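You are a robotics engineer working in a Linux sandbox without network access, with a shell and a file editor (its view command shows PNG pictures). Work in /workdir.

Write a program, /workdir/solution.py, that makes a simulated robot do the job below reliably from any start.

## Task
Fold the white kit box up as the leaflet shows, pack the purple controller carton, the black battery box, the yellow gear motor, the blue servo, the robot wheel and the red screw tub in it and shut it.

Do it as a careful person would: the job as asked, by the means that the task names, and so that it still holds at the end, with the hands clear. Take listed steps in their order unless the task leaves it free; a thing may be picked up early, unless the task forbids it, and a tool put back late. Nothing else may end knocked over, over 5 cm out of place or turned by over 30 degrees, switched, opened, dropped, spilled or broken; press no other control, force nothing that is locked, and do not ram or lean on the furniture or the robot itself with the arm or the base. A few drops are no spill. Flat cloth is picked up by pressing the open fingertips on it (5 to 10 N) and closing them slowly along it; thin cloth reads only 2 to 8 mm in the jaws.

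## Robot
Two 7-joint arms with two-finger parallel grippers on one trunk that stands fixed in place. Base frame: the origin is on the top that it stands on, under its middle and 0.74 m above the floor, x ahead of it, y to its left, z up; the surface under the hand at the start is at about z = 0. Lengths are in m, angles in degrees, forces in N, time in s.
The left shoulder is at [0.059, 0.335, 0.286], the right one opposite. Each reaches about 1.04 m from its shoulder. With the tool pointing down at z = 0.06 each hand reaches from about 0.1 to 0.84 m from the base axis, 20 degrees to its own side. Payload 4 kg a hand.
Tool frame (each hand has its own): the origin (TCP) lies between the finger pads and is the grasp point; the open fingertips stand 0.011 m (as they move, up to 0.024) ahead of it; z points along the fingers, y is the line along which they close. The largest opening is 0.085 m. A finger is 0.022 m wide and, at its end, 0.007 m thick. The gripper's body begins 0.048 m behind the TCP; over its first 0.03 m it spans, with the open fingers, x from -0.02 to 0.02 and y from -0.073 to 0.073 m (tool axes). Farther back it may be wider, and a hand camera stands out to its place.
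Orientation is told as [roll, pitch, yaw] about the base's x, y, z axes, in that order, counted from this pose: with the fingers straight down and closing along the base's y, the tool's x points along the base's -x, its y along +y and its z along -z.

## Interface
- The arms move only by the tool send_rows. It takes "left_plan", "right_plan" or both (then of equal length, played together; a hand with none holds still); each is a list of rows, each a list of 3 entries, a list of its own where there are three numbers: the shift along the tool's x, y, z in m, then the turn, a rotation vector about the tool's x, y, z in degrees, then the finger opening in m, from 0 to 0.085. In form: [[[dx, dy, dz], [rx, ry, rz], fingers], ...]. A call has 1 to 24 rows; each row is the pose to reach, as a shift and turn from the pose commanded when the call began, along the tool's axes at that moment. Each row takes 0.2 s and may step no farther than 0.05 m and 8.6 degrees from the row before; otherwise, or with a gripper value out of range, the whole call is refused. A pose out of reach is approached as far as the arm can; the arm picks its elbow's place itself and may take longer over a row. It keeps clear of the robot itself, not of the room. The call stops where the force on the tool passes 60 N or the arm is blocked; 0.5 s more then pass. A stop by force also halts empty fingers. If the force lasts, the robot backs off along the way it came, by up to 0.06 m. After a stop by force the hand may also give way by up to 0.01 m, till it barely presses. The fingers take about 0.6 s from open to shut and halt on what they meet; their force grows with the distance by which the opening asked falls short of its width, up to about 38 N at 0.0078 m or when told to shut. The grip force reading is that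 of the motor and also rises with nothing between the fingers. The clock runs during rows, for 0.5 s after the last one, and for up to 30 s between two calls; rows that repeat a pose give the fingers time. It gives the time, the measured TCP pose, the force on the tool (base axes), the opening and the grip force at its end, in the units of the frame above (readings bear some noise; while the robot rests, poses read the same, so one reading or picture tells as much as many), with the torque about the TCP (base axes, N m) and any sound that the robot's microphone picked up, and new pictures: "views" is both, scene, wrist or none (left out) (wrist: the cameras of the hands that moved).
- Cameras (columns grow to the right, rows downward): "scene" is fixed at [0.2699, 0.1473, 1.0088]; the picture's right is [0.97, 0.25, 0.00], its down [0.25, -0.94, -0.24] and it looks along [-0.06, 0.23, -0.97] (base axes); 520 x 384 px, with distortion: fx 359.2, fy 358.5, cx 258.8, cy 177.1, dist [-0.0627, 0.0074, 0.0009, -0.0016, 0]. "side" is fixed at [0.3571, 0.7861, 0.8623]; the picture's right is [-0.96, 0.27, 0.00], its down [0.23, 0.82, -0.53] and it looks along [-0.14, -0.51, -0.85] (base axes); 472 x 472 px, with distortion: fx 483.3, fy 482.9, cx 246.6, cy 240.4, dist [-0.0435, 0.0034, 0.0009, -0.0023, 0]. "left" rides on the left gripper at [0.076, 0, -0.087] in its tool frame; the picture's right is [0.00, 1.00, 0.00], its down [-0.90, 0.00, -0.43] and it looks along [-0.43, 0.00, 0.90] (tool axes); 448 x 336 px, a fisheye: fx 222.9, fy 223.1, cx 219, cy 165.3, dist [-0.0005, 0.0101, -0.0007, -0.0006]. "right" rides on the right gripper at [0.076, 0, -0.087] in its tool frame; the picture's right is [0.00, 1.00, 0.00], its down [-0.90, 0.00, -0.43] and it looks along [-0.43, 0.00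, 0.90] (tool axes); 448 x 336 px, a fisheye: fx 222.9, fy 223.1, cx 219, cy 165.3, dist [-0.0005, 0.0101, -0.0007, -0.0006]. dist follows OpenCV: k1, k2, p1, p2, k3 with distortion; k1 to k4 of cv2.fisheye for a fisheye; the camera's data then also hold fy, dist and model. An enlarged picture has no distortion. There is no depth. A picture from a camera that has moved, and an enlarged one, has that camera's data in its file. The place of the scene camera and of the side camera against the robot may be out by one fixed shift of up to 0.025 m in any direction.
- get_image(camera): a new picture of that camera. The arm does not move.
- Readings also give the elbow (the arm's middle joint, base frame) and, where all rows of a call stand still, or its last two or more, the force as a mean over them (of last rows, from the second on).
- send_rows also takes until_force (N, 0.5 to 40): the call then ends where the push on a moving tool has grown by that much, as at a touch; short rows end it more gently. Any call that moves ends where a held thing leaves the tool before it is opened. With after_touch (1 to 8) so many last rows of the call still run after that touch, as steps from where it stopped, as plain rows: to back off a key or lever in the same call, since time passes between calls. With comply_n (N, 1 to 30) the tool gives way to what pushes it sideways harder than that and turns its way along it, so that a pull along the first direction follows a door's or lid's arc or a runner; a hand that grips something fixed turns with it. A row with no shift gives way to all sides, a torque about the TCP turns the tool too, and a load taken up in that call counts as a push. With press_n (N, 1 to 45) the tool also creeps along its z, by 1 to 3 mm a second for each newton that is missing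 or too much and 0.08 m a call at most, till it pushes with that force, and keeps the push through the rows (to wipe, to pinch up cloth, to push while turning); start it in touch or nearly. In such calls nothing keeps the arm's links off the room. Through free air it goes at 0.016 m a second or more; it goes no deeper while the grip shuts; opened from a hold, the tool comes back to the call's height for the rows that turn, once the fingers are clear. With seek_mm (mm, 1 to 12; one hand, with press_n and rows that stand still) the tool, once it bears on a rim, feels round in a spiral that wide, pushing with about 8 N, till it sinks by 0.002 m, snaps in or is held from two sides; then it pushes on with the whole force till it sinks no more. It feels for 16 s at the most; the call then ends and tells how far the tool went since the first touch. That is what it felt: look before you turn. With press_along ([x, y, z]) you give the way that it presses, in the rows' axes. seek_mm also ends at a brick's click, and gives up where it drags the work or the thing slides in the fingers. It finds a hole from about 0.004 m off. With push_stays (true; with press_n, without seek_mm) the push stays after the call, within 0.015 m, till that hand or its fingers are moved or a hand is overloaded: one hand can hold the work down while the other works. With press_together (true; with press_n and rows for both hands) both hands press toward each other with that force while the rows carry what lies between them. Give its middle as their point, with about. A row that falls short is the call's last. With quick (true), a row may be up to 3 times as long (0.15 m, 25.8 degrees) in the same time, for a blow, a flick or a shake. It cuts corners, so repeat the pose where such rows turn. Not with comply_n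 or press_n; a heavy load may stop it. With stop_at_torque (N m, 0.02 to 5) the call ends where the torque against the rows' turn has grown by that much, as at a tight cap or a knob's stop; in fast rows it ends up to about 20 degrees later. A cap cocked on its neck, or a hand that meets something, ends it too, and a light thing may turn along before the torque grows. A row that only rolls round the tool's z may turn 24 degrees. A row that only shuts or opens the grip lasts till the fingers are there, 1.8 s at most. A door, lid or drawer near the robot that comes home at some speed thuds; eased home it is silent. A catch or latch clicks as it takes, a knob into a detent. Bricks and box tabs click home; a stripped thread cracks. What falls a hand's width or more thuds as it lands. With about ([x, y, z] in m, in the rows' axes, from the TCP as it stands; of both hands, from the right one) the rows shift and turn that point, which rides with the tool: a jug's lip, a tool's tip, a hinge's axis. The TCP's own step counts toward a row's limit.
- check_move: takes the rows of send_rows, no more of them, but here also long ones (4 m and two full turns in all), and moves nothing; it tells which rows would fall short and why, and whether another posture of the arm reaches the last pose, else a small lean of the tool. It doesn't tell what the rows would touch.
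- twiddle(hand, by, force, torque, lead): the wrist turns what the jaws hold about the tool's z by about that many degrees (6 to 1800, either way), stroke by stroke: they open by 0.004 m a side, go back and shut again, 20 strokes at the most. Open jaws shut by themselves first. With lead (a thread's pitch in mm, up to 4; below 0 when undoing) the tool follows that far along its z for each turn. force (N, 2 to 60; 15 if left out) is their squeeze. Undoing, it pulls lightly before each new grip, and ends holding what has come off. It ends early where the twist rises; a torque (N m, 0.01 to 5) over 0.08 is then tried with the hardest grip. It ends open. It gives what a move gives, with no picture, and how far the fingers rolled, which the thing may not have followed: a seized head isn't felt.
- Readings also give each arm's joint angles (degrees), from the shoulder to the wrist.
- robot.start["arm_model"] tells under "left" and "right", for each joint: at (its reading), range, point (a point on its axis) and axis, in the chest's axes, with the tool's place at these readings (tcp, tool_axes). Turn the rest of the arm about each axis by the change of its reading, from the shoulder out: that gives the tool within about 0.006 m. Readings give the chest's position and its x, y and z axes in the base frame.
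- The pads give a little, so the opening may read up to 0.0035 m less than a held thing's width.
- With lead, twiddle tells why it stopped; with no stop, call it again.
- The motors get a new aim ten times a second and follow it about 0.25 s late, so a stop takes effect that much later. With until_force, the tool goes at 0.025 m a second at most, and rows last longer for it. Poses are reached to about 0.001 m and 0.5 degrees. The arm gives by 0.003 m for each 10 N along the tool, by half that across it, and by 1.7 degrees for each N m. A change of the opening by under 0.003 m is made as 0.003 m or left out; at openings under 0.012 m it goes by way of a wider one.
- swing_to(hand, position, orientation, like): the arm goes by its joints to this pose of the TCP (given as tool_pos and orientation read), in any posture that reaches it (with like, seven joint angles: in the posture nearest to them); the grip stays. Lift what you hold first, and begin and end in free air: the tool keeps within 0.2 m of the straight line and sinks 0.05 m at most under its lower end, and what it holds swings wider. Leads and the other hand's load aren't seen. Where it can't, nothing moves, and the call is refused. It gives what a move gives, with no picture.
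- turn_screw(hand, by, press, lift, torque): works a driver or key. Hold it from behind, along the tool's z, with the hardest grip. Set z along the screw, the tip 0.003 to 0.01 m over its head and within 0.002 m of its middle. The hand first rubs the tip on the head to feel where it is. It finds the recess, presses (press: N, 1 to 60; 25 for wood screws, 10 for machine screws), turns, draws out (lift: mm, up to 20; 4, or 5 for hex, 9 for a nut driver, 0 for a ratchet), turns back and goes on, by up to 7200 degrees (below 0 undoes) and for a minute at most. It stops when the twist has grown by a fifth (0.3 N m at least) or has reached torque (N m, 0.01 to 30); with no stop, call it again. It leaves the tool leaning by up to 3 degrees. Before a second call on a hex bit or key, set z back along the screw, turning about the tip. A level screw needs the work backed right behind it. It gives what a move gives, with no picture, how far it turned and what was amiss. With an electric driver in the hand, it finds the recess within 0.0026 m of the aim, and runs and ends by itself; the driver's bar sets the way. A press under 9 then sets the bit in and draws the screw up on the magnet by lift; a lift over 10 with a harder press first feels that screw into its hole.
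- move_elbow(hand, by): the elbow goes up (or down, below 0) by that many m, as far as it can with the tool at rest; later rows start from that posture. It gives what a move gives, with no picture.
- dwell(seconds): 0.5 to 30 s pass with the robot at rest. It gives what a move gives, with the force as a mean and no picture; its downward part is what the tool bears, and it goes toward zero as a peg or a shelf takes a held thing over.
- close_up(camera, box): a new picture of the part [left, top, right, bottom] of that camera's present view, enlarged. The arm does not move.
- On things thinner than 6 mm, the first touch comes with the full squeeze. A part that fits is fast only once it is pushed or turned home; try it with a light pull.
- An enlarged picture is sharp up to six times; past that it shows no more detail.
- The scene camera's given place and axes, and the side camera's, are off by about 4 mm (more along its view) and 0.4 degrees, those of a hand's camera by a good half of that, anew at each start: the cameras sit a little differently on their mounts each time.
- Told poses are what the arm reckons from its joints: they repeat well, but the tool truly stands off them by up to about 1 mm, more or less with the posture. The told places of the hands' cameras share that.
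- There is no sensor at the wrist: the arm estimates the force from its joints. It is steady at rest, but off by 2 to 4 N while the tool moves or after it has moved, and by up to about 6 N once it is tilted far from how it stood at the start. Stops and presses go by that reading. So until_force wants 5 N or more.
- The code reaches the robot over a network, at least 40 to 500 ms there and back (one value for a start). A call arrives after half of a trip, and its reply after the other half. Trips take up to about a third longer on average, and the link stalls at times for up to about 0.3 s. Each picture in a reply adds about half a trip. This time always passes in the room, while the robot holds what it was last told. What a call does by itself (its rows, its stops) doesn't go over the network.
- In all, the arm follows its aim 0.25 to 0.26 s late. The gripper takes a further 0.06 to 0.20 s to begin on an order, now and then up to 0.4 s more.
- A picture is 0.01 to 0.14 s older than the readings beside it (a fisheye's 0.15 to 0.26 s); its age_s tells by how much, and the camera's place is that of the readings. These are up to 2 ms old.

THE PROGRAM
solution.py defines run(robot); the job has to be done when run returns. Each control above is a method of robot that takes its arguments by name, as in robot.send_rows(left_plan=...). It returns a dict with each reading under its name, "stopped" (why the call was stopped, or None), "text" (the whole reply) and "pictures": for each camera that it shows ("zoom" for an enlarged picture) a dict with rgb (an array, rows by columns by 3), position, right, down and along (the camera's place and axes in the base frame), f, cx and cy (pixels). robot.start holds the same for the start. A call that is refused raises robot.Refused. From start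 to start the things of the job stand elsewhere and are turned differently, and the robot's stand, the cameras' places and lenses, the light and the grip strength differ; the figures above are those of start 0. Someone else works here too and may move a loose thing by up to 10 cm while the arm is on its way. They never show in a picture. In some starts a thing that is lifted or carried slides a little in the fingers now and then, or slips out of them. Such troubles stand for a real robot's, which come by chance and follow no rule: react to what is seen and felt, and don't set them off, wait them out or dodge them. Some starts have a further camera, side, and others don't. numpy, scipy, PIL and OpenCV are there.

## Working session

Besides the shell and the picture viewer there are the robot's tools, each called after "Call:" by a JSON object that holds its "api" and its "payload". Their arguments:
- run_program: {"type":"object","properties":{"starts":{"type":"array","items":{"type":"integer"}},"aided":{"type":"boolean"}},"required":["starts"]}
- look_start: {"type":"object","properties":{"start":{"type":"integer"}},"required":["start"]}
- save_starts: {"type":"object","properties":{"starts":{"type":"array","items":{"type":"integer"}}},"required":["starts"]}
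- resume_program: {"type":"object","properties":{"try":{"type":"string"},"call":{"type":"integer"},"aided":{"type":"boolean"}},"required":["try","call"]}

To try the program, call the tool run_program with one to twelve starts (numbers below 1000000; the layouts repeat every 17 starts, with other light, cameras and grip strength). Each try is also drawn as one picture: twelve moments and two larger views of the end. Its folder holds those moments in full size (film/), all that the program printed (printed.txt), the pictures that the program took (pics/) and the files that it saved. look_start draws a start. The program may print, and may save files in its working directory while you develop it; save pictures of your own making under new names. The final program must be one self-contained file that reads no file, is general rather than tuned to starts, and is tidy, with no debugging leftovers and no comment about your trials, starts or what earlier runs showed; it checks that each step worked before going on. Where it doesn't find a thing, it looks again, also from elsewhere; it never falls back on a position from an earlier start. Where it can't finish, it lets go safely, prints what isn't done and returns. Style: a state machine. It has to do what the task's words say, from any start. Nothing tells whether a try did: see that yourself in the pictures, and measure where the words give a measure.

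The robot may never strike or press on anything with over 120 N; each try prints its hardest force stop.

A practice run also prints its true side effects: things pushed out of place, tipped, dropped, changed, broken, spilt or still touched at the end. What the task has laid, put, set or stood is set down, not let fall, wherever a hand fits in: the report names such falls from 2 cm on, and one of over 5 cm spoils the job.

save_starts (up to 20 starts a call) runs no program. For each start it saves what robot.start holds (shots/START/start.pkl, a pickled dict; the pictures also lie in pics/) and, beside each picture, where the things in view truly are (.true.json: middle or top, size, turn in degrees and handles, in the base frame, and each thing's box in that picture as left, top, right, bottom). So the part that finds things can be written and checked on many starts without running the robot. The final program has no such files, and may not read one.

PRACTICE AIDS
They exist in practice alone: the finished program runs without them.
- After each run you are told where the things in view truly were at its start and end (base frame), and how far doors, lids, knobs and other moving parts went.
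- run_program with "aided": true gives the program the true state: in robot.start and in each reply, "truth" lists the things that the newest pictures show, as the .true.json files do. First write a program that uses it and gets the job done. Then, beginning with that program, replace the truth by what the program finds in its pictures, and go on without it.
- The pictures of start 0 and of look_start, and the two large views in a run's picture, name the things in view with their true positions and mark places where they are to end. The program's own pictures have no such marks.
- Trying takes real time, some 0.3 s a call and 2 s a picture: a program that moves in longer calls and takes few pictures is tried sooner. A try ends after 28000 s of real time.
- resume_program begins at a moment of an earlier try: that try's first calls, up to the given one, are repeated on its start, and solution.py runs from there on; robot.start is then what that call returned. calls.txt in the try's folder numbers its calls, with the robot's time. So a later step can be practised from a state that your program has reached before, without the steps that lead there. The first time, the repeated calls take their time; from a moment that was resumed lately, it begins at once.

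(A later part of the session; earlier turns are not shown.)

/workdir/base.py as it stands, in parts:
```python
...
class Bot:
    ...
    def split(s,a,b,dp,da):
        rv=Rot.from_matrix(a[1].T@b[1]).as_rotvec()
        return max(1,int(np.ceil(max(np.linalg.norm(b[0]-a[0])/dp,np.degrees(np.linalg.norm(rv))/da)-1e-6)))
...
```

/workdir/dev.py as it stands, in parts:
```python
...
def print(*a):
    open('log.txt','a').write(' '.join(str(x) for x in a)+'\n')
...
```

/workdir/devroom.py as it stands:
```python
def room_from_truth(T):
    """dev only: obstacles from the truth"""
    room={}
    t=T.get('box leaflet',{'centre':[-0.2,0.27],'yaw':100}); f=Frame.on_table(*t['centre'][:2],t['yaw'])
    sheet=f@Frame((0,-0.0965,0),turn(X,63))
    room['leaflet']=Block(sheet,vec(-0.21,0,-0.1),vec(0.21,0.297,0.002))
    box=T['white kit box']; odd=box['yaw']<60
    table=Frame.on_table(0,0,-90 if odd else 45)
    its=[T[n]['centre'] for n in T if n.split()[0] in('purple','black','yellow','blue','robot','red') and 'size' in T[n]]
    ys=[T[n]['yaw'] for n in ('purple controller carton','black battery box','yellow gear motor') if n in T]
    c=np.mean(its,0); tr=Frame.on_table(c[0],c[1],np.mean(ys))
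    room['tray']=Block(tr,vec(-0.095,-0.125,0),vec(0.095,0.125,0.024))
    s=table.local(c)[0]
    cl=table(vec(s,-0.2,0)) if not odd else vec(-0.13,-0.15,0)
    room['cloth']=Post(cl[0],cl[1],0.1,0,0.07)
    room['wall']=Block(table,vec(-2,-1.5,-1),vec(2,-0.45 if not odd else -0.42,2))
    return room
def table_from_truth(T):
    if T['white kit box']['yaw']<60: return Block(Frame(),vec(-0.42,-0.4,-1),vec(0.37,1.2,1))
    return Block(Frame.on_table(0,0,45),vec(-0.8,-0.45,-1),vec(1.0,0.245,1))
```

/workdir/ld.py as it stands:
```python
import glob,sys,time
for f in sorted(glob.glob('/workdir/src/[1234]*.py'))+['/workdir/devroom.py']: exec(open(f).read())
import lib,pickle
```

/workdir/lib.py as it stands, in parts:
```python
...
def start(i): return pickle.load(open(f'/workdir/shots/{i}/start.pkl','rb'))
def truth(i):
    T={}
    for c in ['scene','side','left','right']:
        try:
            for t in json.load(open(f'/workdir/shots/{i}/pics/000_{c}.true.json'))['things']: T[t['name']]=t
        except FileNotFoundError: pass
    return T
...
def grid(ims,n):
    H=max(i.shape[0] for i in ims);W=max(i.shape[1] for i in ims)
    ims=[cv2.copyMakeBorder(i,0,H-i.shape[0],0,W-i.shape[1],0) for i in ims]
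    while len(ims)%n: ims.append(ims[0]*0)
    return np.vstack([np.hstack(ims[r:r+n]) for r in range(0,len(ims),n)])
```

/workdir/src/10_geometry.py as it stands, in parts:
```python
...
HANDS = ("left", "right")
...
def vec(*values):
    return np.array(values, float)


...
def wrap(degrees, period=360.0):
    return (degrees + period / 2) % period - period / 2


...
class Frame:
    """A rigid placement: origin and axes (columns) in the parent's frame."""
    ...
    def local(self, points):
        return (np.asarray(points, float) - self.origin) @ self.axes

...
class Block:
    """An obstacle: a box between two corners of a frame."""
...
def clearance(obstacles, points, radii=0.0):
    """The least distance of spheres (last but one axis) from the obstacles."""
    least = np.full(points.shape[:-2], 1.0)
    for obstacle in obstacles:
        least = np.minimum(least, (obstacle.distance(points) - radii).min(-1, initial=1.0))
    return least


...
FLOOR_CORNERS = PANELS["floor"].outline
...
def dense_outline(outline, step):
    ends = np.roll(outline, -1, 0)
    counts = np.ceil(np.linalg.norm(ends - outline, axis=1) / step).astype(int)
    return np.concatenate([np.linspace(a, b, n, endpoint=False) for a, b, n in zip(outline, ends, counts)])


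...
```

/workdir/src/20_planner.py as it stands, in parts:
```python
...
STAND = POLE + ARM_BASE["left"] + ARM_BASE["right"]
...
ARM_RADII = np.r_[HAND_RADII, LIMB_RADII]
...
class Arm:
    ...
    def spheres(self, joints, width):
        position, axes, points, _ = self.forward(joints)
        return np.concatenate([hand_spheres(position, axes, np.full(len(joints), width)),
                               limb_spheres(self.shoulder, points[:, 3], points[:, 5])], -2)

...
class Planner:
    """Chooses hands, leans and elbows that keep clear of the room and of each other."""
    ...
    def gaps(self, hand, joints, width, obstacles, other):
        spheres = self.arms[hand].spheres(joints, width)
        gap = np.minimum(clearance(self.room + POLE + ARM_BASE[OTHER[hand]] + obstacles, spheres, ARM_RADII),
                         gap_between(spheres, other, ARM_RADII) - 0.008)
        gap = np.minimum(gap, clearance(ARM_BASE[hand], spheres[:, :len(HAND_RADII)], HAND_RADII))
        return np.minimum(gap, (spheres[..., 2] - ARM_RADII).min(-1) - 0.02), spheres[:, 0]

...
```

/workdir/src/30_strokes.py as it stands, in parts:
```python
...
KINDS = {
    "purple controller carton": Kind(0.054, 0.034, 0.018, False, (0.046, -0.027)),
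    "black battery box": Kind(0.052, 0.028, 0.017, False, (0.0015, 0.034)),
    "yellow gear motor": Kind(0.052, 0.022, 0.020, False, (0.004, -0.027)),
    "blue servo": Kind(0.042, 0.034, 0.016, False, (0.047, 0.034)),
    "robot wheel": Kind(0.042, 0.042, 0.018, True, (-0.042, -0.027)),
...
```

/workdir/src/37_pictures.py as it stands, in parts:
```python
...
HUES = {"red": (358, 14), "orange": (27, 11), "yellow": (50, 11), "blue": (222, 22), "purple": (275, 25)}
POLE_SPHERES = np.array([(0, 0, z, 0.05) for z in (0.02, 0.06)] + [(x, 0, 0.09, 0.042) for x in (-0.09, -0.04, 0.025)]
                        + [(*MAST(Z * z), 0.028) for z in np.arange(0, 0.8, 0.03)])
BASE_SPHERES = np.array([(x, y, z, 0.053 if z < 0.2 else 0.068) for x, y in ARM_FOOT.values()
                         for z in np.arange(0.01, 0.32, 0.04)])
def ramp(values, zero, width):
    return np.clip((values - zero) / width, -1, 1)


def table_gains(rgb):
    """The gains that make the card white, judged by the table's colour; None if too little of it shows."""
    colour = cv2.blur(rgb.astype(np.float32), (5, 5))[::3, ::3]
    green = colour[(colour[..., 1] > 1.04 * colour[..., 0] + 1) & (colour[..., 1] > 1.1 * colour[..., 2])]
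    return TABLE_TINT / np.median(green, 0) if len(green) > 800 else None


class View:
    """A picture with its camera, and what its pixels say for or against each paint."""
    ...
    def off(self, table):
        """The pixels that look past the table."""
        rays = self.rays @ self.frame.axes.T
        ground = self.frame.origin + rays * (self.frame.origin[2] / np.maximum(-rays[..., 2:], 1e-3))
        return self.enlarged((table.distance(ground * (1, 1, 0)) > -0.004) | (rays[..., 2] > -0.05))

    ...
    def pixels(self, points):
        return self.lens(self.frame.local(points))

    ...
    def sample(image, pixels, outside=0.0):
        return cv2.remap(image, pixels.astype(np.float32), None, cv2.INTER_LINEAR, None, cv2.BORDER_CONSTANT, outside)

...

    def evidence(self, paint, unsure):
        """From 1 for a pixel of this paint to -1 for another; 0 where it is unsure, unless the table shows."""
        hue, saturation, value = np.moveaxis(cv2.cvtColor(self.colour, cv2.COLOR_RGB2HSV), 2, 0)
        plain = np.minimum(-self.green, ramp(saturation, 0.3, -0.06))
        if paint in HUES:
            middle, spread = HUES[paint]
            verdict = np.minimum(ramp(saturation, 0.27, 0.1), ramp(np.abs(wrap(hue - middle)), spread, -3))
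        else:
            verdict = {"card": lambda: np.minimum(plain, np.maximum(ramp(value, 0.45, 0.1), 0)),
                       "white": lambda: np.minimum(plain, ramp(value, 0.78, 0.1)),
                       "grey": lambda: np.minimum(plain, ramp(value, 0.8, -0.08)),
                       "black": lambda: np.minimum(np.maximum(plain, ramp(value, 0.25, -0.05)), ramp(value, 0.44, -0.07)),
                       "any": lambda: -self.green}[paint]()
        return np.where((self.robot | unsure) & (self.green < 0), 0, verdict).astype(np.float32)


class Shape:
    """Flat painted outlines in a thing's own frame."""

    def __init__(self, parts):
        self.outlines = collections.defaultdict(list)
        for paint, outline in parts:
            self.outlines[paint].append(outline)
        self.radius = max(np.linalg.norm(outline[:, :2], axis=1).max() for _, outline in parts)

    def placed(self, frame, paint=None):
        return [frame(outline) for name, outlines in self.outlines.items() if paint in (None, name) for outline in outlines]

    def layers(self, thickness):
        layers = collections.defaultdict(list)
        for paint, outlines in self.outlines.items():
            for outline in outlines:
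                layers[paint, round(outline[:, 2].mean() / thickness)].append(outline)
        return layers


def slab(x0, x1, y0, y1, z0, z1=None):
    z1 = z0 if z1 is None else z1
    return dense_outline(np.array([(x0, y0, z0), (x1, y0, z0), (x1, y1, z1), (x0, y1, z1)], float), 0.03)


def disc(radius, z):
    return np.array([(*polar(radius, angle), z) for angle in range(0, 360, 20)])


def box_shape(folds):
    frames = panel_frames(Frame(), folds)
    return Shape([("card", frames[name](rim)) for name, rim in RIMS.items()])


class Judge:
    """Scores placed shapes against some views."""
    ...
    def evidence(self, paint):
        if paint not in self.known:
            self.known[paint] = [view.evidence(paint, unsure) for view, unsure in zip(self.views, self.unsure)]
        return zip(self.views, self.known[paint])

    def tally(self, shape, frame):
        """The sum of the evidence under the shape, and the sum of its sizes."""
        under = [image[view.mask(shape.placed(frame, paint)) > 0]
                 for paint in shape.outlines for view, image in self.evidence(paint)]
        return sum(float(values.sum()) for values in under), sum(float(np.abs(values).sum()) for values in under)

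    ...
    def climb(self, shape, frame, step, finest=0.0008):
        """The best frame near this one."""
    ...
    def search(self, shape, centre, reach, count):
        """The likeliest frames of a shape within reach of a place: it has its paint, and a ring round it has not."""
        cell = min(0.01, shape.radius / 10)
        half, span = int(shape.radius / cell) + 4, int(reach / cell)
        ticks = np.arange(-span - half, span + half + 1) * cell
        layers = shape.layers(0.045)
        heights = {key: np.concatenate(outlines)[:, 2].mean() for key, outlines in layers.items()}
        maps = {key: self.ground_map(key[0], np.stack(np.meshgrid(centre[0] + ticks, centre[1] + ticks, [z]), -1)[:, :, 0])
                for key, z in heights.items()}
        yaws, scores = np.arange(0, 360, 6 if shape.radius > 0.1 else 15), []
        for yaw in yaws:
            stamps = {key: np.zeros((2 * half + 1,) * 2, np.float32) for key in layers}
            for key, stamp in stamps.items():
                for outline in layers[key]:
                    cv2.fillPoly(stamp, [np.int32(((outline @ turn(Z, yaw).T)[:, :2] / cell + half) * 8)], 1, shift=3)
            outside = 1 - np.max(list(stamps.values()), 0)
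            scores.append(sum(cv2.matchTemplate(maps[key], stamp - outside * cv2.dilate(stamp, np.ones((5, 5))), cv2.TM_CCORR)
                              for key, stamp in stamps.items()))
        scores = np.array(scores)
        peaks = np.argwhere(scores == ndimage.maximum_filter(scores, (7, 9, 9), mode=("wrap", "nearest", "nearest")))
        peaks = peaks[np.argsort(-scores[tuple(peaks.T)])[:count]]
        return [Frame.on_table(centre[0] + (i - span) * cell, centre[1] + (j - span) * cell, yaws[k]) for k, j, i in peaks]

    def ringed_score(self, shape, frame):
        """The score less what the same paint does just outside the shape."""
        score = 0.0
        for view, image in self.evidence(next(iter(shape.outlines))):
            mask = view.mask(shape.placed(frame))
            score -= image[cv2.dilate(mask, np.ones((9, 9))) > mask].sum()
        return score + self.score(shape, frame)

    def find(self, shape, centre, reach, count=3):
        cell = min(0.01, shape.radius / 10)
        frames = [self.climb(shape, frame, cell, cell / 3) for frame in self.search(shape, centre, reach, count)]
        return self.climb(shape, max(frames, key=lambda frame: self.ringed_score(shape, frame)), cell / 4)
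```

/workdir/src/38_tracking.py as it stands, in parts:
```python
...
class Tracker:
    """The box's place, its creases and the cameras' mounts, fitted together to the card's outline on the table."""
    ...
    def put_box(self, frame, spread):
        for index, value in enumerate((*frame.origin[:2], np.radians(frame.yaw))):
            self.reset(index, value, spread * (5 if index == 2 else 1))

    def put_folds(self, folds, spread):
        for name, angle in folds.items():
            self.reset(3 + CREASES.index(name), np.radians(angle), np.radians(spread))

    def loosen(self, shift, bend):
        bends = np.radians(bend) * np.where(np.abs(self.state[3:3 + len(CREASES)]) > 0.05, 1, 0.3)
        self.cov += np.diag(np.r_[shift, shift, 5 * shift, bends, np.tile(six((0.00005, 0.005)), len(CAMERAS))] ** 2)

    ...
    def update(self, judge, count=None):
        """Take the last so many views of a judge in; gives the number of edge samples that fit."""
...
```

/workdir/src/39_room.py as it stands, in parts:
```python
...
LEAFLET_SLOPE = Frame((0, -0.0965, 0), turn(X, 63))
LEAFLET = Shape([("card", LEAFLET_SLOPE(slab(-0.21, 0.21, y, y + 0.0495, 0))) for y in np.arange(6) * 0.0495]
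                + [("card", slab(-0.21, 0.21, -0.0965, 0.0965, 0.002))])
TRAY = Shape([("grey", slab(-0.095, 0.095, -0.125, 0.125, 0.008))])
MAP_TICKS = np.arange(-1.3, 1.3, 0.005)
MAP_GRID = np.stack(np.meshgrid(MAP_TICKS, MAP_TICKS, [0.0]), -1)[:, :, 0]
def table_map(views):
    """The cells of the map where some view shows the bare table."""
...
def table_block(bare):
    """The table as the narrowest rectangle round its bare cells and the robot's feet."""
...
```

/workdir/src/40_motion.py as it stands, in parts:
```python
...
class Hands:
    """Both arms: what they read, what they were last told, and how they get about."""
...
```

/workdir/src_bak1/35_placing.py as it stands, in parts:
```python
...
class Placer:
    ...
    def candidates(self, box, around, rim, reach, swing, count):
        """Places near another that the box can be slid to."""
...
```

```bash
cd /workdir && python3 - <<'E'
s=open('src/37_pictures.py').read()
a=s.index("    def evidence(self, paint, unsure):"); b=s.index("class Shape:")
s=s[:a]+'''    def evidence(self, paint, unsure):
        """From 1 for a pixel of this paint to -1 for another; 0 where it is unsure, unless the table shows."""
        hue, saturation, value = np.moveaxis(cv2.cvtColor(self.colour, cv2.COLOR_RGB2HSV), 2, 0)
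        plain = np.minimum(-self.green, ramp(saturation, 0.3, -0.06))
        if paint == "card":
            verdict = np.where(self.green > 0, -self.green, np.maximum(np.minimum(plain, ramp(value, 0.45, 0.1)), 0))
        elif paint == "grey":
            verdict = np.minimum(plain, ramp(value, 0.8, -0.08))
        elif paint == "black":
            verdict = np.minimum(np.maximum(plain, ramp(value, 0.25, -0.05)), ramp(value, 0.44, -0.07))
        else:
            middle, spread = HUES[paint]
            verdict = np.minimum(ramp(saturation, 0.3, 0.12), ramp(np.abs(wrap(hue - middle)), spread, -3))
            verdict = np.maximum(verdict, np.minimum(plain, hulls(verdict > 0)))
        return np.where((self.robot | unsure) & (self.green < 0), 0, verdict).astype(np.float32)


def hulls(mask):
    """1 within the hull of each patch, which takes in its print and labels, and -1 outside."""
    filled = np.zeros(mask.shape, np.uint8)
    for patch in cv2.findContours(mask.astype(np.uint8), cv2.RETR_EXTERNAL, cv2.CHAIN_APPROX_SIMPLE)[0]:
        cv2.fillConvexPoly(filled, cv2.convexHull(patch), 1)
    return cv2.erode(filled, np.ones((3, 3))) * 2.0 - 1


'''+s[b:]
a=s.index("    def find(self, shape, centre")
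s=s[:a]+'''    def candidates(self, shape, centre, reach, count):
        """Frames that a shape may have within reach of a place, the best first."""
        cell = min(0.01, shape.radius / 10)
        frames = [self.climb(shape, frame, cell, cell / 3) for frame in self.search(shape, centre, reach, count)]
        return sorted(frames, key=lambda frame: -self.ringed_score(shape, frame))

    def find(self, shape, centre, reach, count=3):
        return self.climb(shape, self.candidates(shape, centre, reach, count)[0], min(0.003, shape.radius / 20), 0.0004)

    def coverage(self, shape, frame):
        """How well the shape is borne out (up to 1) by the view that does so best, of those that show it large enough."""
        paint, best = next(iter(shape.outlines)), 0.0
        for view, image in self.evidence(paint):
            mask = view.mask(shape.placed(frame, paint))
            ring = image[cv2.dilate(mask, np.ones((9, 9))) > cv2.dilate(mask, np.ones((3, 3)))]
            best = max(best, (image[mask > 0].sum() - np.maximum(ring, 0).sum()) / max(int(mask.sum()), 30))
        return best


'''
s=s.replace('''    def layers(self, thickness):
        layers = collections.defaultdict(list)
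        for paint, outlines in self.outlines.items():
            for outline in outlines:
                layers[paint, round(outline[:, 2].mean() / thickness)].append(outline)
''','''    def layers(self, thickness):
        layers = collections.defaultdict(list)
        for paint, outlines in self.outlines.items():
            for outline in outlines:
                layers[paint, int(outline[:, 2].mean() / thickness)].append(outline)
''').replace("shape.layers(0.045)","shape.layers(0.025)")
s=s.replace('''def slab(x0, x1, y0, y1, z0, z1=None):
    z1 = z0 if z1 is None else z1
    return dense_outline(np.array([(x0, y0, z0), (x1, y0, z0), (x1, y1, z1), (x0, y1, z1)], float), 0.03)
''','''def slab(x0, x1, y0, y1, z=0.0):
    return dense_outline(np.array([(x0, y0, z), (x1, y0, z), (x1, y1, z), (x0, y1, z)], float), 0.03)


def prism(paint, outline, height):
    return [(paint, outline + Z * z) for z in np.linspace(0.003, 0.003 + height, 4)]
''')
open('src/37_pictures.py','w').write(s)

s=open('src/39_room.py').read()
s=s.replace("y + 0.0495, 0)))","y + 0.0495)))")
s=s.replace('''MAP_TICKS =''','''SERVO_OUTLINE = np.array([(-17, -17, 0), (17, -17, 0), (21, 5, 0), (17, 11, 0), (-8, 16, 0), (-17, 11, 0), (-21, 5, 0)]) / 1000
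LOOKS = {
    "purple controller carton": Shape(prism("purple", slab(-0.027, 0.027, -0.017, 0.017), 0.018)),
    "black battery box": Shape(prism("black", slab(-0.026, 0.026, -0.014, 0.014), 0.017)),
    "yellow gear motor": Shape(prism("yellow", slab(-0.026, 0.009, -0.011, 0.011), 0.019)
                               + [("black", slab(0.021, 0.026, -0.008, 0.008, 0.018))]),
    "blue servo": Shape(prism("blue", SERVO_OUTLINE, 0.016)),
    "robot wheel": Shape([("orange", disc(0.015, 0.021))]),
    "red screw tub": Shape([("red", disc(0.0185, z)) for z in (0.018, 0.022)]),
}
MAP_TICKS =''')
s+='''class Heaps:
    """An obstacle: whatever lies on some cells of the map, taken to be of one height."""

    def __init__(self, cells, top):
        self.top = top
        self.field = ((ndimage.distance_transform_edt(~cells) - ndimage.distance_transform_edt(cells)) * MAP_STEP
                      if cells.any() else np.ones(cells.shape))

    def distance(self, points):
        cells = np.clip((points[..., :2] - MAP_TICKS[0]) / MAP_STEP + 0.5, 0, len(MAP_TICKS) - 1).astype(int)
        a, b = self.field[cells[..., 1], cells[..., 0]], points[..., 2] - self.top
        return np.hypot(np.maximum(a, 0), np.maximum(b, 0)) + np.minimum(np.maximum(a, b), 0)


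def map_cells(outlines):
    cells = np.zeros(MAP_GRID.shape[:2], np.uint8)
    for outline in outlines:
        cv2.fillPoly(cells, [np.int32((outline[:, :2] - MAP_TICKS[0]) / MAP_STEP + 0.5)], 1)
    return cells > 0


def walls_round(table, leaflet, tray):
    """The table stands in a corner: one wall is behind the leaflet, the other at the end away from the tray."""
    back = np.sign(table.frame.axes[:, 1] @ leaflet.axes[:, 1])
    far = -np.sign(table.frame.local(tray.origin)[0] - table.frame.local(leaflet.origin)[0])
    return {"back of the room": Block(table.frame, vec(-3, back * table.half[1], -3), vec(3, back * 3, 3)),
            "end of the room": Block(table.frame, vec(far * table.half[0], -3, -3), vec(far * 3, 3, 3))}


class Eyes:
    """Takes pictures and keeps what they show: the table, what stands on it, and the box."""

    def __init__(self, robot, hands):
        self.robot, self.hands, self.tracker, self.gains = robot, hands, Tracker(), {}
        self.fixed = [camera for camera in robot.start["pictures"] if camera not in HANDS]
        self.table = self.tray = self.leaflet = self.votes = None
        self.items = {}

    def view(self, camera, picture):
        gains = table_gains(picture["rgb"])
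        gains = self.gains.get(camera, np.full(3, 1 / 210)) if gains is None else gains
        self.gains[camera] = (gains + self.gains.get(camera, gains)) / 2
        arms = [np.c_[self.hands.spheres(hand)[0], ARM_RADII] for hand in HANDS]
        view = View(camera, picture, self.gains[camera], np.concatenate([POLE_SPHERES, BASE_SPHERES, *arms]))
        self.tracker.aim(view)
        return view

    def look(self, *cameras):
        return [self.view(camera, self.robot.get_image(camera=camera)["pictures"][camera]) for camera in cameras]

    def judge(self, views, *things):
        """A judge that is unsure of what lies past the table or on these things (shape, frame)."""
        outlines = [outline for shape, frame in things for outline in shape.placed(frame)]
        return Judge(views, lambda view: view.off(self.table) | (bool(outlines) and view.mask(outlines) > 0))

    def box_judge(self, views):
        return self.judge(views, (TRAY, self.tray), (LEAFLET, self.leaflet))

    def find_item(self, name, views, near=None, reach=0.85):
        """Look for a thing to pack, note where it is and tell whether it was seen."""
        judge, shape = self.judge(views), LOOKS[name]
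        frame = judge.find(shape, self.table.frame.origin if near is None else near, reach, 4)
        seen = judge.coverage(shape, frame) > 0.45
        if seen:
            self.items[name] = frame
        return seen

    def find_all(self, views):
        """Find the table, the tray with its things, the leaflet and the blank; tell whether the blank's outline fits."""
        self.table, blank = table_block(table_map(views)), box_shape({})
        middle = self.table.frame.origin
        found = [self.items[name].origin for name in KINDS if name.split()[0] != "black" and self.find_item(name, views)]
        self.tray = self.judge(views).find(TRAY, *((np.median(found, 0), 0.2) if found else (middle, 0.8)))
        judge, pairs = self.judge(views, (TRAY, self.tray)), []
        for box in judge.candidates(blank, middle, 0.75, 8)[:4]:
            leaflet = self.judge(views, (TRAY, self.tray), (blank, box)).candidates(LEAFLET, middle, 0.75, 3)[0]
            both = Shape([("card", outline) for outline in blank.placed(box) + LEAFLET.placed(leaflet)])
            pairs.append((judge.score(both, Frame()), box, leaflet))
        _, box, self.leaflet = max(pairs, key=lambda pair: pair[0])
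        self.tracker = Tracker()
        self.tracker.put_box(self.box_judge(views).climb(blank, box, 0.004), 0.01)
        fitting = self.tracker.update(self.box_judge(views))
        for view in views:
            self.tracker.aim(view)
        return fitting > 100

    def obstacles(self, views):
        """All that the arms and the card must keep off, from views in which the blank lies flat."""
        blank, bare = (box_shape({}), self.tracker.box), table_map(views)
        self.table = table_block(bare)
        self.leaflet = self.judge(views, (TRAY, self.tray), blank).climb(LEAFLET, self.leaflet, 0.008)
        self.tray = self.judge(views, (LEAFLET, self.leaflet), blank).climb(TRAY, self.tray, 0.004)
        things = [blank, (TRAY, self.tray), (LEAFLET, self.leaflet)]
        shown = np.any([view.sample(1 - (view.robot | unsure).astype(np.float32), view.pixels(MAP_GRID)) > 0.9
                        for view, unsure in zip(views, self.judge(views, *things).unsure)], 0)
        known = map_cells([outline for shape, frame in things for outline in shape.placed(frame)])
        known |= clearance(STAND, MAP_GRID[:, :, None]) < 0.01
        other = ~bare & ~ndimage.binary_dilation(known) & (self.table.distance(MAP_GRID) < -0.015)
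        heaps = ndimage.binary_opening(other & shown, np.ones((4, 4))) | ndimage.binary_opening(other, np.ones((14, 14)))
        return {"leaflet": Block(self.leaflet @ LEAFLET_SLOPE, vec(-0.21, 0, -0.1), vec(0.21, 0.297, 0.002)),
                "leaflet's foot": Block(self.leaflet, vec(-0.21, -0.0965, 0), vec(0.21, 0.0965, 0.004)),
                "tray": Block(self.tray, vec(-0.095, -0.125, 0), vec(0.095, 0.125, 0.024)),
                "heaps": Heaps(heaps, 0.08), **walls_round(self.table, self.leaflet, self.tray)}

    def follow_box(self, views, outcomes=None, reach=0.16):
        """Update the box from new views and, after a step, weigh its outcomes; tell whether the views bear it out."""
        tracker, judge = self.tracker, self.box_judge(views)
        tracker.loosen(0.0003, 0.4)
        shapes = [box_shape({**tracker.folds, **outcome}) for outcome in outcomes or [{}]]
        votes = self.votes if outcomes else np.zeros(1)

        def tried(frame):
            for step in (0.006, 0.002):
                shape = shapes[np.argmax(votes + [judge.score(shape, frame) for shape in shapes])]
                frame = judge.climb(shape, frame, step)
            score, size = judge.tally(shape, frame)
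            return score, size, frame, shape

        score, size, frame, shape = tried(tracker.box)
        if size > 600 and score < 0.9 * size:
            others = [tried(frame) for frame in judge.candidates(shape, frame.origin, reach, 4)[:2]]
            score, size, frame, shape = max([(score + 0.02 * size, size, frame, shape)] + others, key=lambda t: t[0])
        if size < 600 or score < 0.85 * size:
            return False
        moved = np.linalg.norm(frame(FLOOR_CORNERS) - tracker.box(FLOOR_CORNERS), axis=1).max()
        if moved > 0.004 and score - judge.score(shape, tracker.box) > 0.015 * size:
            tracker.put_box(frame, 0.004)
        if outcomes:
            self.votes = votes + [judge.score(shape, frame) for shape in shapes]
            if not votes.any() or votes.argmax() != self.votes.argmax():
                tracker.put_folds(outcomes[self.votes.argmax()], 7)
        return tracker.update(judge) > 25


'''
s=s.replace("MAP_TICKS = np.arange(-1.3, 1.3, 0.005)","MAP_STEP = 0.005\nMAP_TICKS = np.arange(-1.3, 1.3, MAP_STEP)")
open('src/39_room.py','w').write(s)
E
cat > v4.py <<'E'
import os; os.environ['OMP_NUM_THREADS']='1'
exec(open('/workdir/ld.py').read()); cv2.setNumThreads(1)
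def err(f,t,per=360):
    if f is None: return '-'
    if t is None: return '%s'%f.origin[:2]
    return '%d,%d,%d'%(*((f.origin[:2]-t['centre'][:2])*1000).round(),round(wrap(f.yaw-t['yaw'],per)) if per else 0)
class R: pass
for i in map(int,sys.argv[1:]):
    st=lib.start(i); T=lib.truth(i); pl=Planner(st); t0=time.time(); r=R(); r.start=st; E=Eyes(r,Hands(r,pl))
    views=[E.view(c,p) for c,p in st['pictures'].items() if c!='side' or os.environ.get('SIDE')]
    ok=E.find_all(views); t1=time.time(); ob=E.obstacles(views); t2=time.time()
    print(i,ok,'tray',err(E.tray,T.get('goods tray'),180),'| leaf',err(E.leaflet,T.get('box leaflet')),'| box',err(E.tracker.box,T['white kit box']),'|',' '.join(err(E.items.get(n),T[n],0 if k.round else 180) for n,k in KINDS.items()),np.diff([t0,t1,t2]).round(1),flush=True)
    g=MAP_GRID+Z*0.003; im=np.full(g.shape,255,np.uint8); im[E.table.distance(g)<0]=(150,200,150); im[table_map(views)]=(100,170,100); im[map_cells(box_shape({}).placed(E.tracker.box))]=230
    for k,(n,o) in enumerate(list(ob.items())+[('s',s) for s in STAND]): im[o.distance(g)<0]={'heaps':(0,0,255),'tray':(90,90,90),'s':(0,0,0)}.get(n,(200,150,100))
    cv2.imwrite('v/m%02d.png'%i,im[::-1][40:440,100:500])
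E
python3 v4.py 0 1 2 3 4 5 6 7 8 > o1.txt 2>&1 & cd /workdir; python3 v4.py 9 10 11 12 13 14 15 16 > o2.txt 2>&1; wait; cat o1.txt o2.txt; python3 -c "
import lib,cv2,glob
cv2.imwrite('v/a.png',cv2.resize(lib.grid([cv2.imread(f) for f in sorted(glob.glob('v/m??.png'))],6),None,fx=0.65,fy=0.65,interpolation=cv2.INTER_AREA))"
```

```text
0 False tray -1,0,0 | leaf -130,22,-81 | box 114,-141,-115 | 1,-1,3 - - - 1,0,0 - [12.1  0.5]
1 True tray [0.519  0.6542] | leaf 2,-4,0 | box 2,-1,1 | - - 20,8,-15 - - 12,-9,0 [13.2  0.5]
2 True tray 0,-2,1 | leaf 0,-4,0 | box 2,-2,1 | 4,-1,-2 - 15,12,2 1,-1,-1 4,0,0 1,-2,0 [10.1  0.6]
3 True tray 0,-1,0 | leaf 0,-4,0 | box -1,0,0 | - - - - -2,4,0 -2,0,0 [10.6  0.4]
4 True tray [0.5328 0.6313] | leaf -2,-1,0 | box -4,0,0 | 4,-5,16 - - 3,-6,13 1,-7,0 4,-8,0 [11.2  0.4]
5 False tray -6,0,0 | leaf -230,148,137 | box 141,-229,174 | -3,-1,-6 - -1,-3,-3 - 1,-3,0 - [11.8  0.5]
6 True tray 1,-2,0 | leaf 0,-2,-1 | box 1,-1,0 | 3,-3,-1 - 2,-4,7 1,-1,-2 2,0,0 0,-2,0 [10.8  0.5]
7 True tray -1,-3,1 | leaf 0,-4,1 | box 1,-1,0 | 8,17,7 - - - 2,1,0 -1,-3,0 [10.2  0.4]
8 False tray 4,0,0 | leaf 2,-1,0 | box 73,-136,-128 | 2,1,1 - - - 4,0,0 3,1,0 [10.7  0.4]
9 False tray -5,-3,1 | leaf -161,-25,-92 | box 87,-29,89 | -4,-3,-1 - - -4,-2,4 -5,-3,0 -2,-1,0 [11.3  0.5]
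10 True tray -4,2,0 | leaf [-0.1699  0.2966] | box -2,-1,0 | -6,3,-3 - -3,-15,10 -1,2,28 -6,3,0 -4,3,0 [11.1  0.5]
11 True tray 0,-1,0 | leaf 2,-1,-1 | box 42,-9,89 | 1,0,8 - 1,-3,0 1,0,7 0,0,0 0,-2,0 [10.9  0.5]
12 False tray -3,-4,-1 | leaf -194,191,-20 | box 136,-303,-177 | -1,-8,1 - 0,-8,1 - -2,-7,0 -1,-6,0 [10.   0.5]
13 False tray 0,-1,-1 | leaf -287,168,-43 | box 337,-171,20 | 0,-3,2 - - - 16,4,0 - [10.1  0.4]
14 True tray 0,-2,0 | leaf 1,1,0 | box 0,1,0 | - - 11,13,10 - -6,1,0 -5,6,0 [10.5  0.4]
15 True tray -3,-1,0 | leaf 1,0,0 | box -1,0,0 | -1,2,8 - 13,15,20 -1,1,11 -2,3,0 -3,-1,0 [11.9  0.5]
16 True tray -2,-2,0 | leaf -1,-3,0 | box -1,-1,0 | -4,-2,10 - 0,-3,3 -1,-2,15 -3,-1,0 -1,-3,0 [11.   0.5]
```

View /workdir/v/a.png

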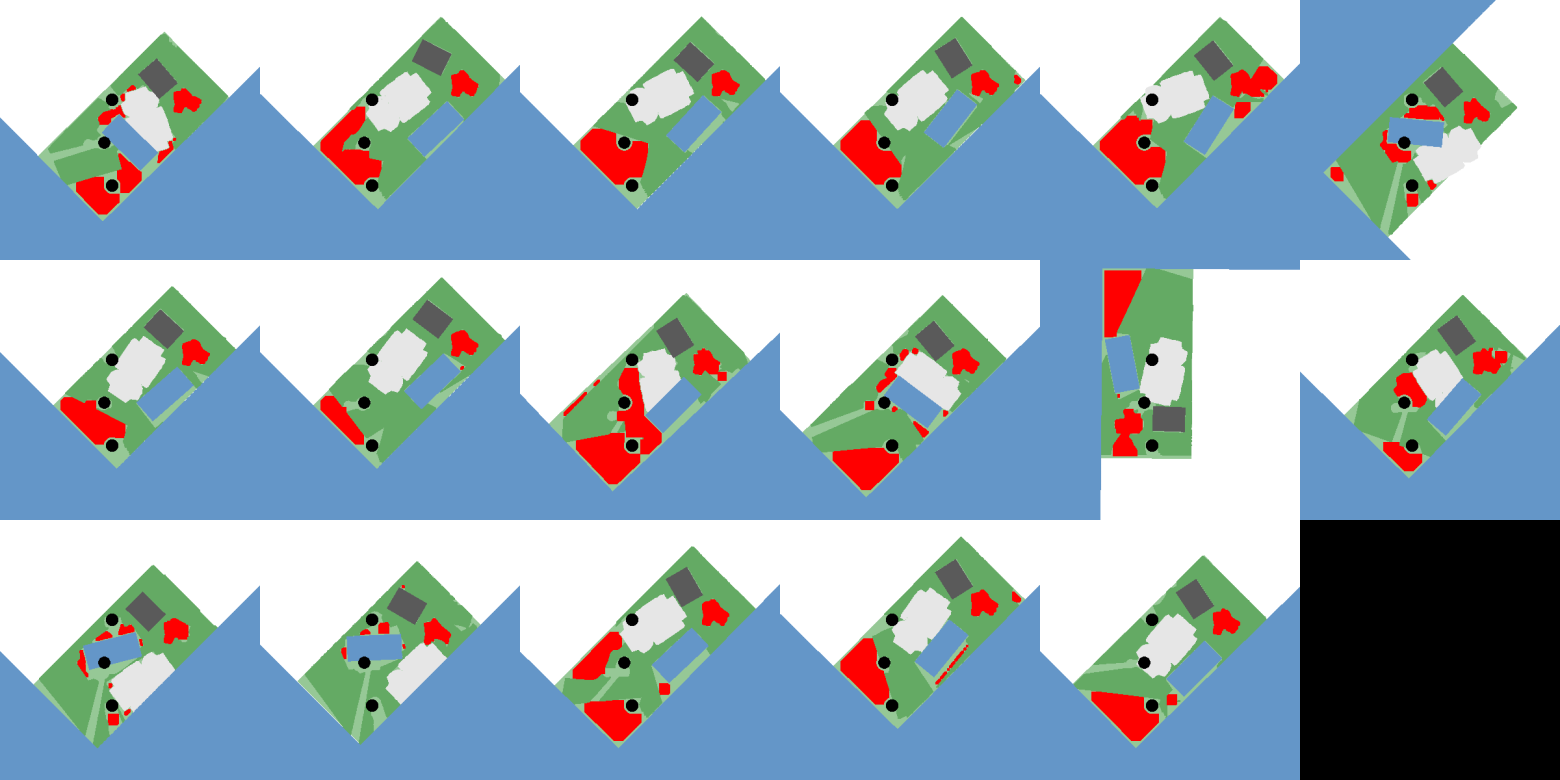

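```bash
cd /workdir && python3 - <<'E'
s=open('src/37_pictures.py').read()
a=s.index("            outside = 1 - np.max"); b=s.index("        scores = np.array(scores)")
s=s[:a]+'''            whole, score, block = np.max(list(stamps.values()), 0), 0, np.ones((5, 5))
            for key, stamp in stamps.items():
                rim = stamp * (1 - cv2.erode(whole, block)) - cv2.dilate(stamp, block) * (1 - whole)
                score += cv2.matchTemplate(maps[key], rim, cv2.TM_CCORR)
                score += cv2.matchTemplate(np.minimum(maps[key], 0), stamp, cv2.TM_CCORR)
            scores.append(score)
'''+s[b:]
s=s.replace('"""The likeliest frames of a shape within reach of a place: it has its paint, and a ring round it has not."""','"""The likeliest frames of a shape within reach of a place: its paint ends at its outline and has no gaps."""')
a=s.index("    def ringed_score"); b=s.index("    def candidates")
s=s[:a]+'''    def outline_score(self, shape, frame):
        """The same measure as in the search, taken in the pictures themselves."""
        score, block = 0.0, np.ones((9, 9))
        for paint in shape.outlines:
            for view, image in self.evidence(paint):
                mask = view.mask(shape.placed(frame, paint))
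                score += image[cv2.erode(mask, block) < mask].sum() - image[cv2.dilate(mask, block) > mask].sum()
                score += np.minimum(image[mask > 0], 0).sum()
        return score

'''+s[b:]
s=s.replace("ringed_score","outline_score").replace("shape.layers(0.025)","shape.layers(0.045)")
s=s.replace("cell = min(0.01, shape.radius / 10)\n        half","cell = shape.cell\n        half").replace('''        cell = min(0.01, shape.radius / 10)
        frames = [self.climb(shape, frame, cell, cell / 3) for''','''        frames = [self.climb(shape, frame, shape.cell, shape.cell / 3) for''')
s=s.replace("for _, outline in parts)\n","for _, outline in parts)\n        self.cell = np.clip(self.radius / 10, 0.003, 0.01)\n").replace("min(0.003, shape.radius / 20), 0.0004)","shape.cell / 3, 0.0004)")
open('src/37_pictures.py','w').write(s)
s=open('src/39_room.py').read()
a=s.index("        found = [self.items[name]"); b=s.index("        self.tracker = Tracker()")
s=s[:a]+'''        judge = self.judge(views)
        vivid = np.any([view.sample(image, view.pixels(MAP_GRID + 0.02 * Z)) > 0.5
                        for paint in ("purple", "blue", "red") for view, image in judge.evidence(paint)], 0)
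        self.tray = judge.find(TRAY, *((np.median(MAP_GRID[vivid], 0), 0.2) if vivid.sum() > 20 else (middle, 0.8)))
        judge, pairs = self.judge(views, (TRAY, self.tray)), []
        for first, second in ((blank, LEAFLET), (LEAFLET, blank)):
            for frame in judge.candidates(first, middle, 0.75, 6)[:2]:
                other = self.judge(views, (TRAY, self.tray), (first, frame)).candidates(second, middle, 0.75, 3)[0]
                both = Shape([("card", outline) for outline in first.placed(frame) + second.placed(other)])
                pairs.append((judge.score(both, Frame()), *((frame, other) if first is blank else (other, frame))))
        _, box, self.leaflet = max(pairs, key=lambda pair: pair[0])
'''+s[b:]
open('src/39_room.py','w').write(s)
s=open('v4.py').read()
s=s.replace("ob=E.obstacles(views);","ob=E.obstacles(views); [E.find_item(n,views,E.tray.origin,0.16) for n in KINDS];")
open('v4.py','w').write(s)
E
python3 v4.py 0 1 2 3 4 5 6 7 8 > o1.txt 2>&1 & cd /workdir; python3 v4.py 9 10 11 12 13 14 15 16 > o2.txt 2>&1; wait; cat o1.txt o2.txt
```

```text
0 True tray 0,-2,1 | leaf 3,-1,0 | box 2,-1,0 | 1,0,2 1,0,-1 15,12,0 0,0,6 -1,-3,0 0,-1,0 [3.6 1.2]
1 True tray [0.521  0.6549] | leaf 0,-4,0 | box 2,-1,1 | 2,-2,-5 1,-2,0 10,14,-4 - 0,-2,0 2,-2,0 [3.6 1.2]
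2 True tray 1,-2,1 | leaf 2,-5,-1 | box 2,-2,1 | 2,-2,3 1,-3,4 15,11,-1 1,-1,8 0,-1,0 1,-3,0 [3.7 1.3]
3 True tray -182,281,-50 | leaf 0,-2,1 | box -1,0,0 | - - - - - - [2.8 1.2]
4 True tray [0.5309 0.6315] | leaf -3,0,0 | box -4,0,0 | -3,1,-1 -4,0,0 -5,-1,-1 -4,1,-1 -4,-5,0 -5,-1,0 [3.3 1.3]
5 True tray -4,-1,1 | leaf -20,22,-10 | box -3,2,0 | -2,-2,3 -1,-1,2 -1,-3,0 -6,0,6 1,-4,0 -2,-1,0 [4.1 1.1]
6 True tray 1,-1,-1 | leaf 0,-3,-1 | box 1,-1,0 | 1,-2,3 1,-2,5 1,-2,1 -1,0,5 0,-4,0 1,-1,0 [3.4 1.1]
7 True tray 0,-4,1 | leaf 0,-4,1 | box 1,-1,0 | 0,-1,4 0,-3,4 12,15,1 1,0,-2 1,-7,0 0,-3,0 [3.7 1.6]
8 True tray 1,-1,-1 | leaf 0,-1,0 | box 2,1,0 | 3,-1,0 2,1,-1 1,-1,1 1,0,6 2,-2,0 1,-1,0 [3.2 1. ]
9 True tray -4,-3,0 | leaf -2,-2,-1 | box -4,-1,0 | -3,-3,3 -3,-4,-1 - -5,2,-6 -5,-3,0 -3,-2,0 [5.8 1.5]
10 True tray -6,2,0 | leaf [-0.1699  0.2966] | box -2,-1,0 | -5,-2,-6 -5,2,4 2,-17,39 - -5,1,0 -4,2,0 [3.1 1.1]
11 True tray -2,-3,0 | leaf -1,0,0 | box 0,-1,0 | 0,-2,0 -1,-3,-4 12,9,1 0,-1,7 -2,-1,0 -1,-2,0 [3.1 1.1]
12 True tray -3,-5,0 | leaf -3,-4,0 | box -1,-2,0 | -2,-5,-1 -2,-5,-1 -2,-5,0 - -1,-5,0 -1,-5,0 [4.1 1.3]
13 True tray -191,214,73 | leaf 1,-3,0 | box 2,-2,0 | - - - - 3,-11,0 - [3.3 1. ]
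14 True tray 0,-1,0 | leaf 2,2,0 | box 0,1,0 | 0,-1,4 0,1,1 12,8,2 - -1,-1,0 1,0,0 [3.5 1.1]
15 True tray -2,-2,0 | leaf 0,0,0 | box -1,0,0 | -1,0,4 -1,-1,6 -3,-1,1 - 0,2,0 -2,-1,0 [3.6 1.1]
16 True tray -1,-2,0 | leaf -1,-3,0 | box -1,-1,0 | -1,-1,-5 -1,-3,4 -1,-2,3 0,-1,-3 -1,-3,0 -1,-2,0 [3.2 1. ]
```

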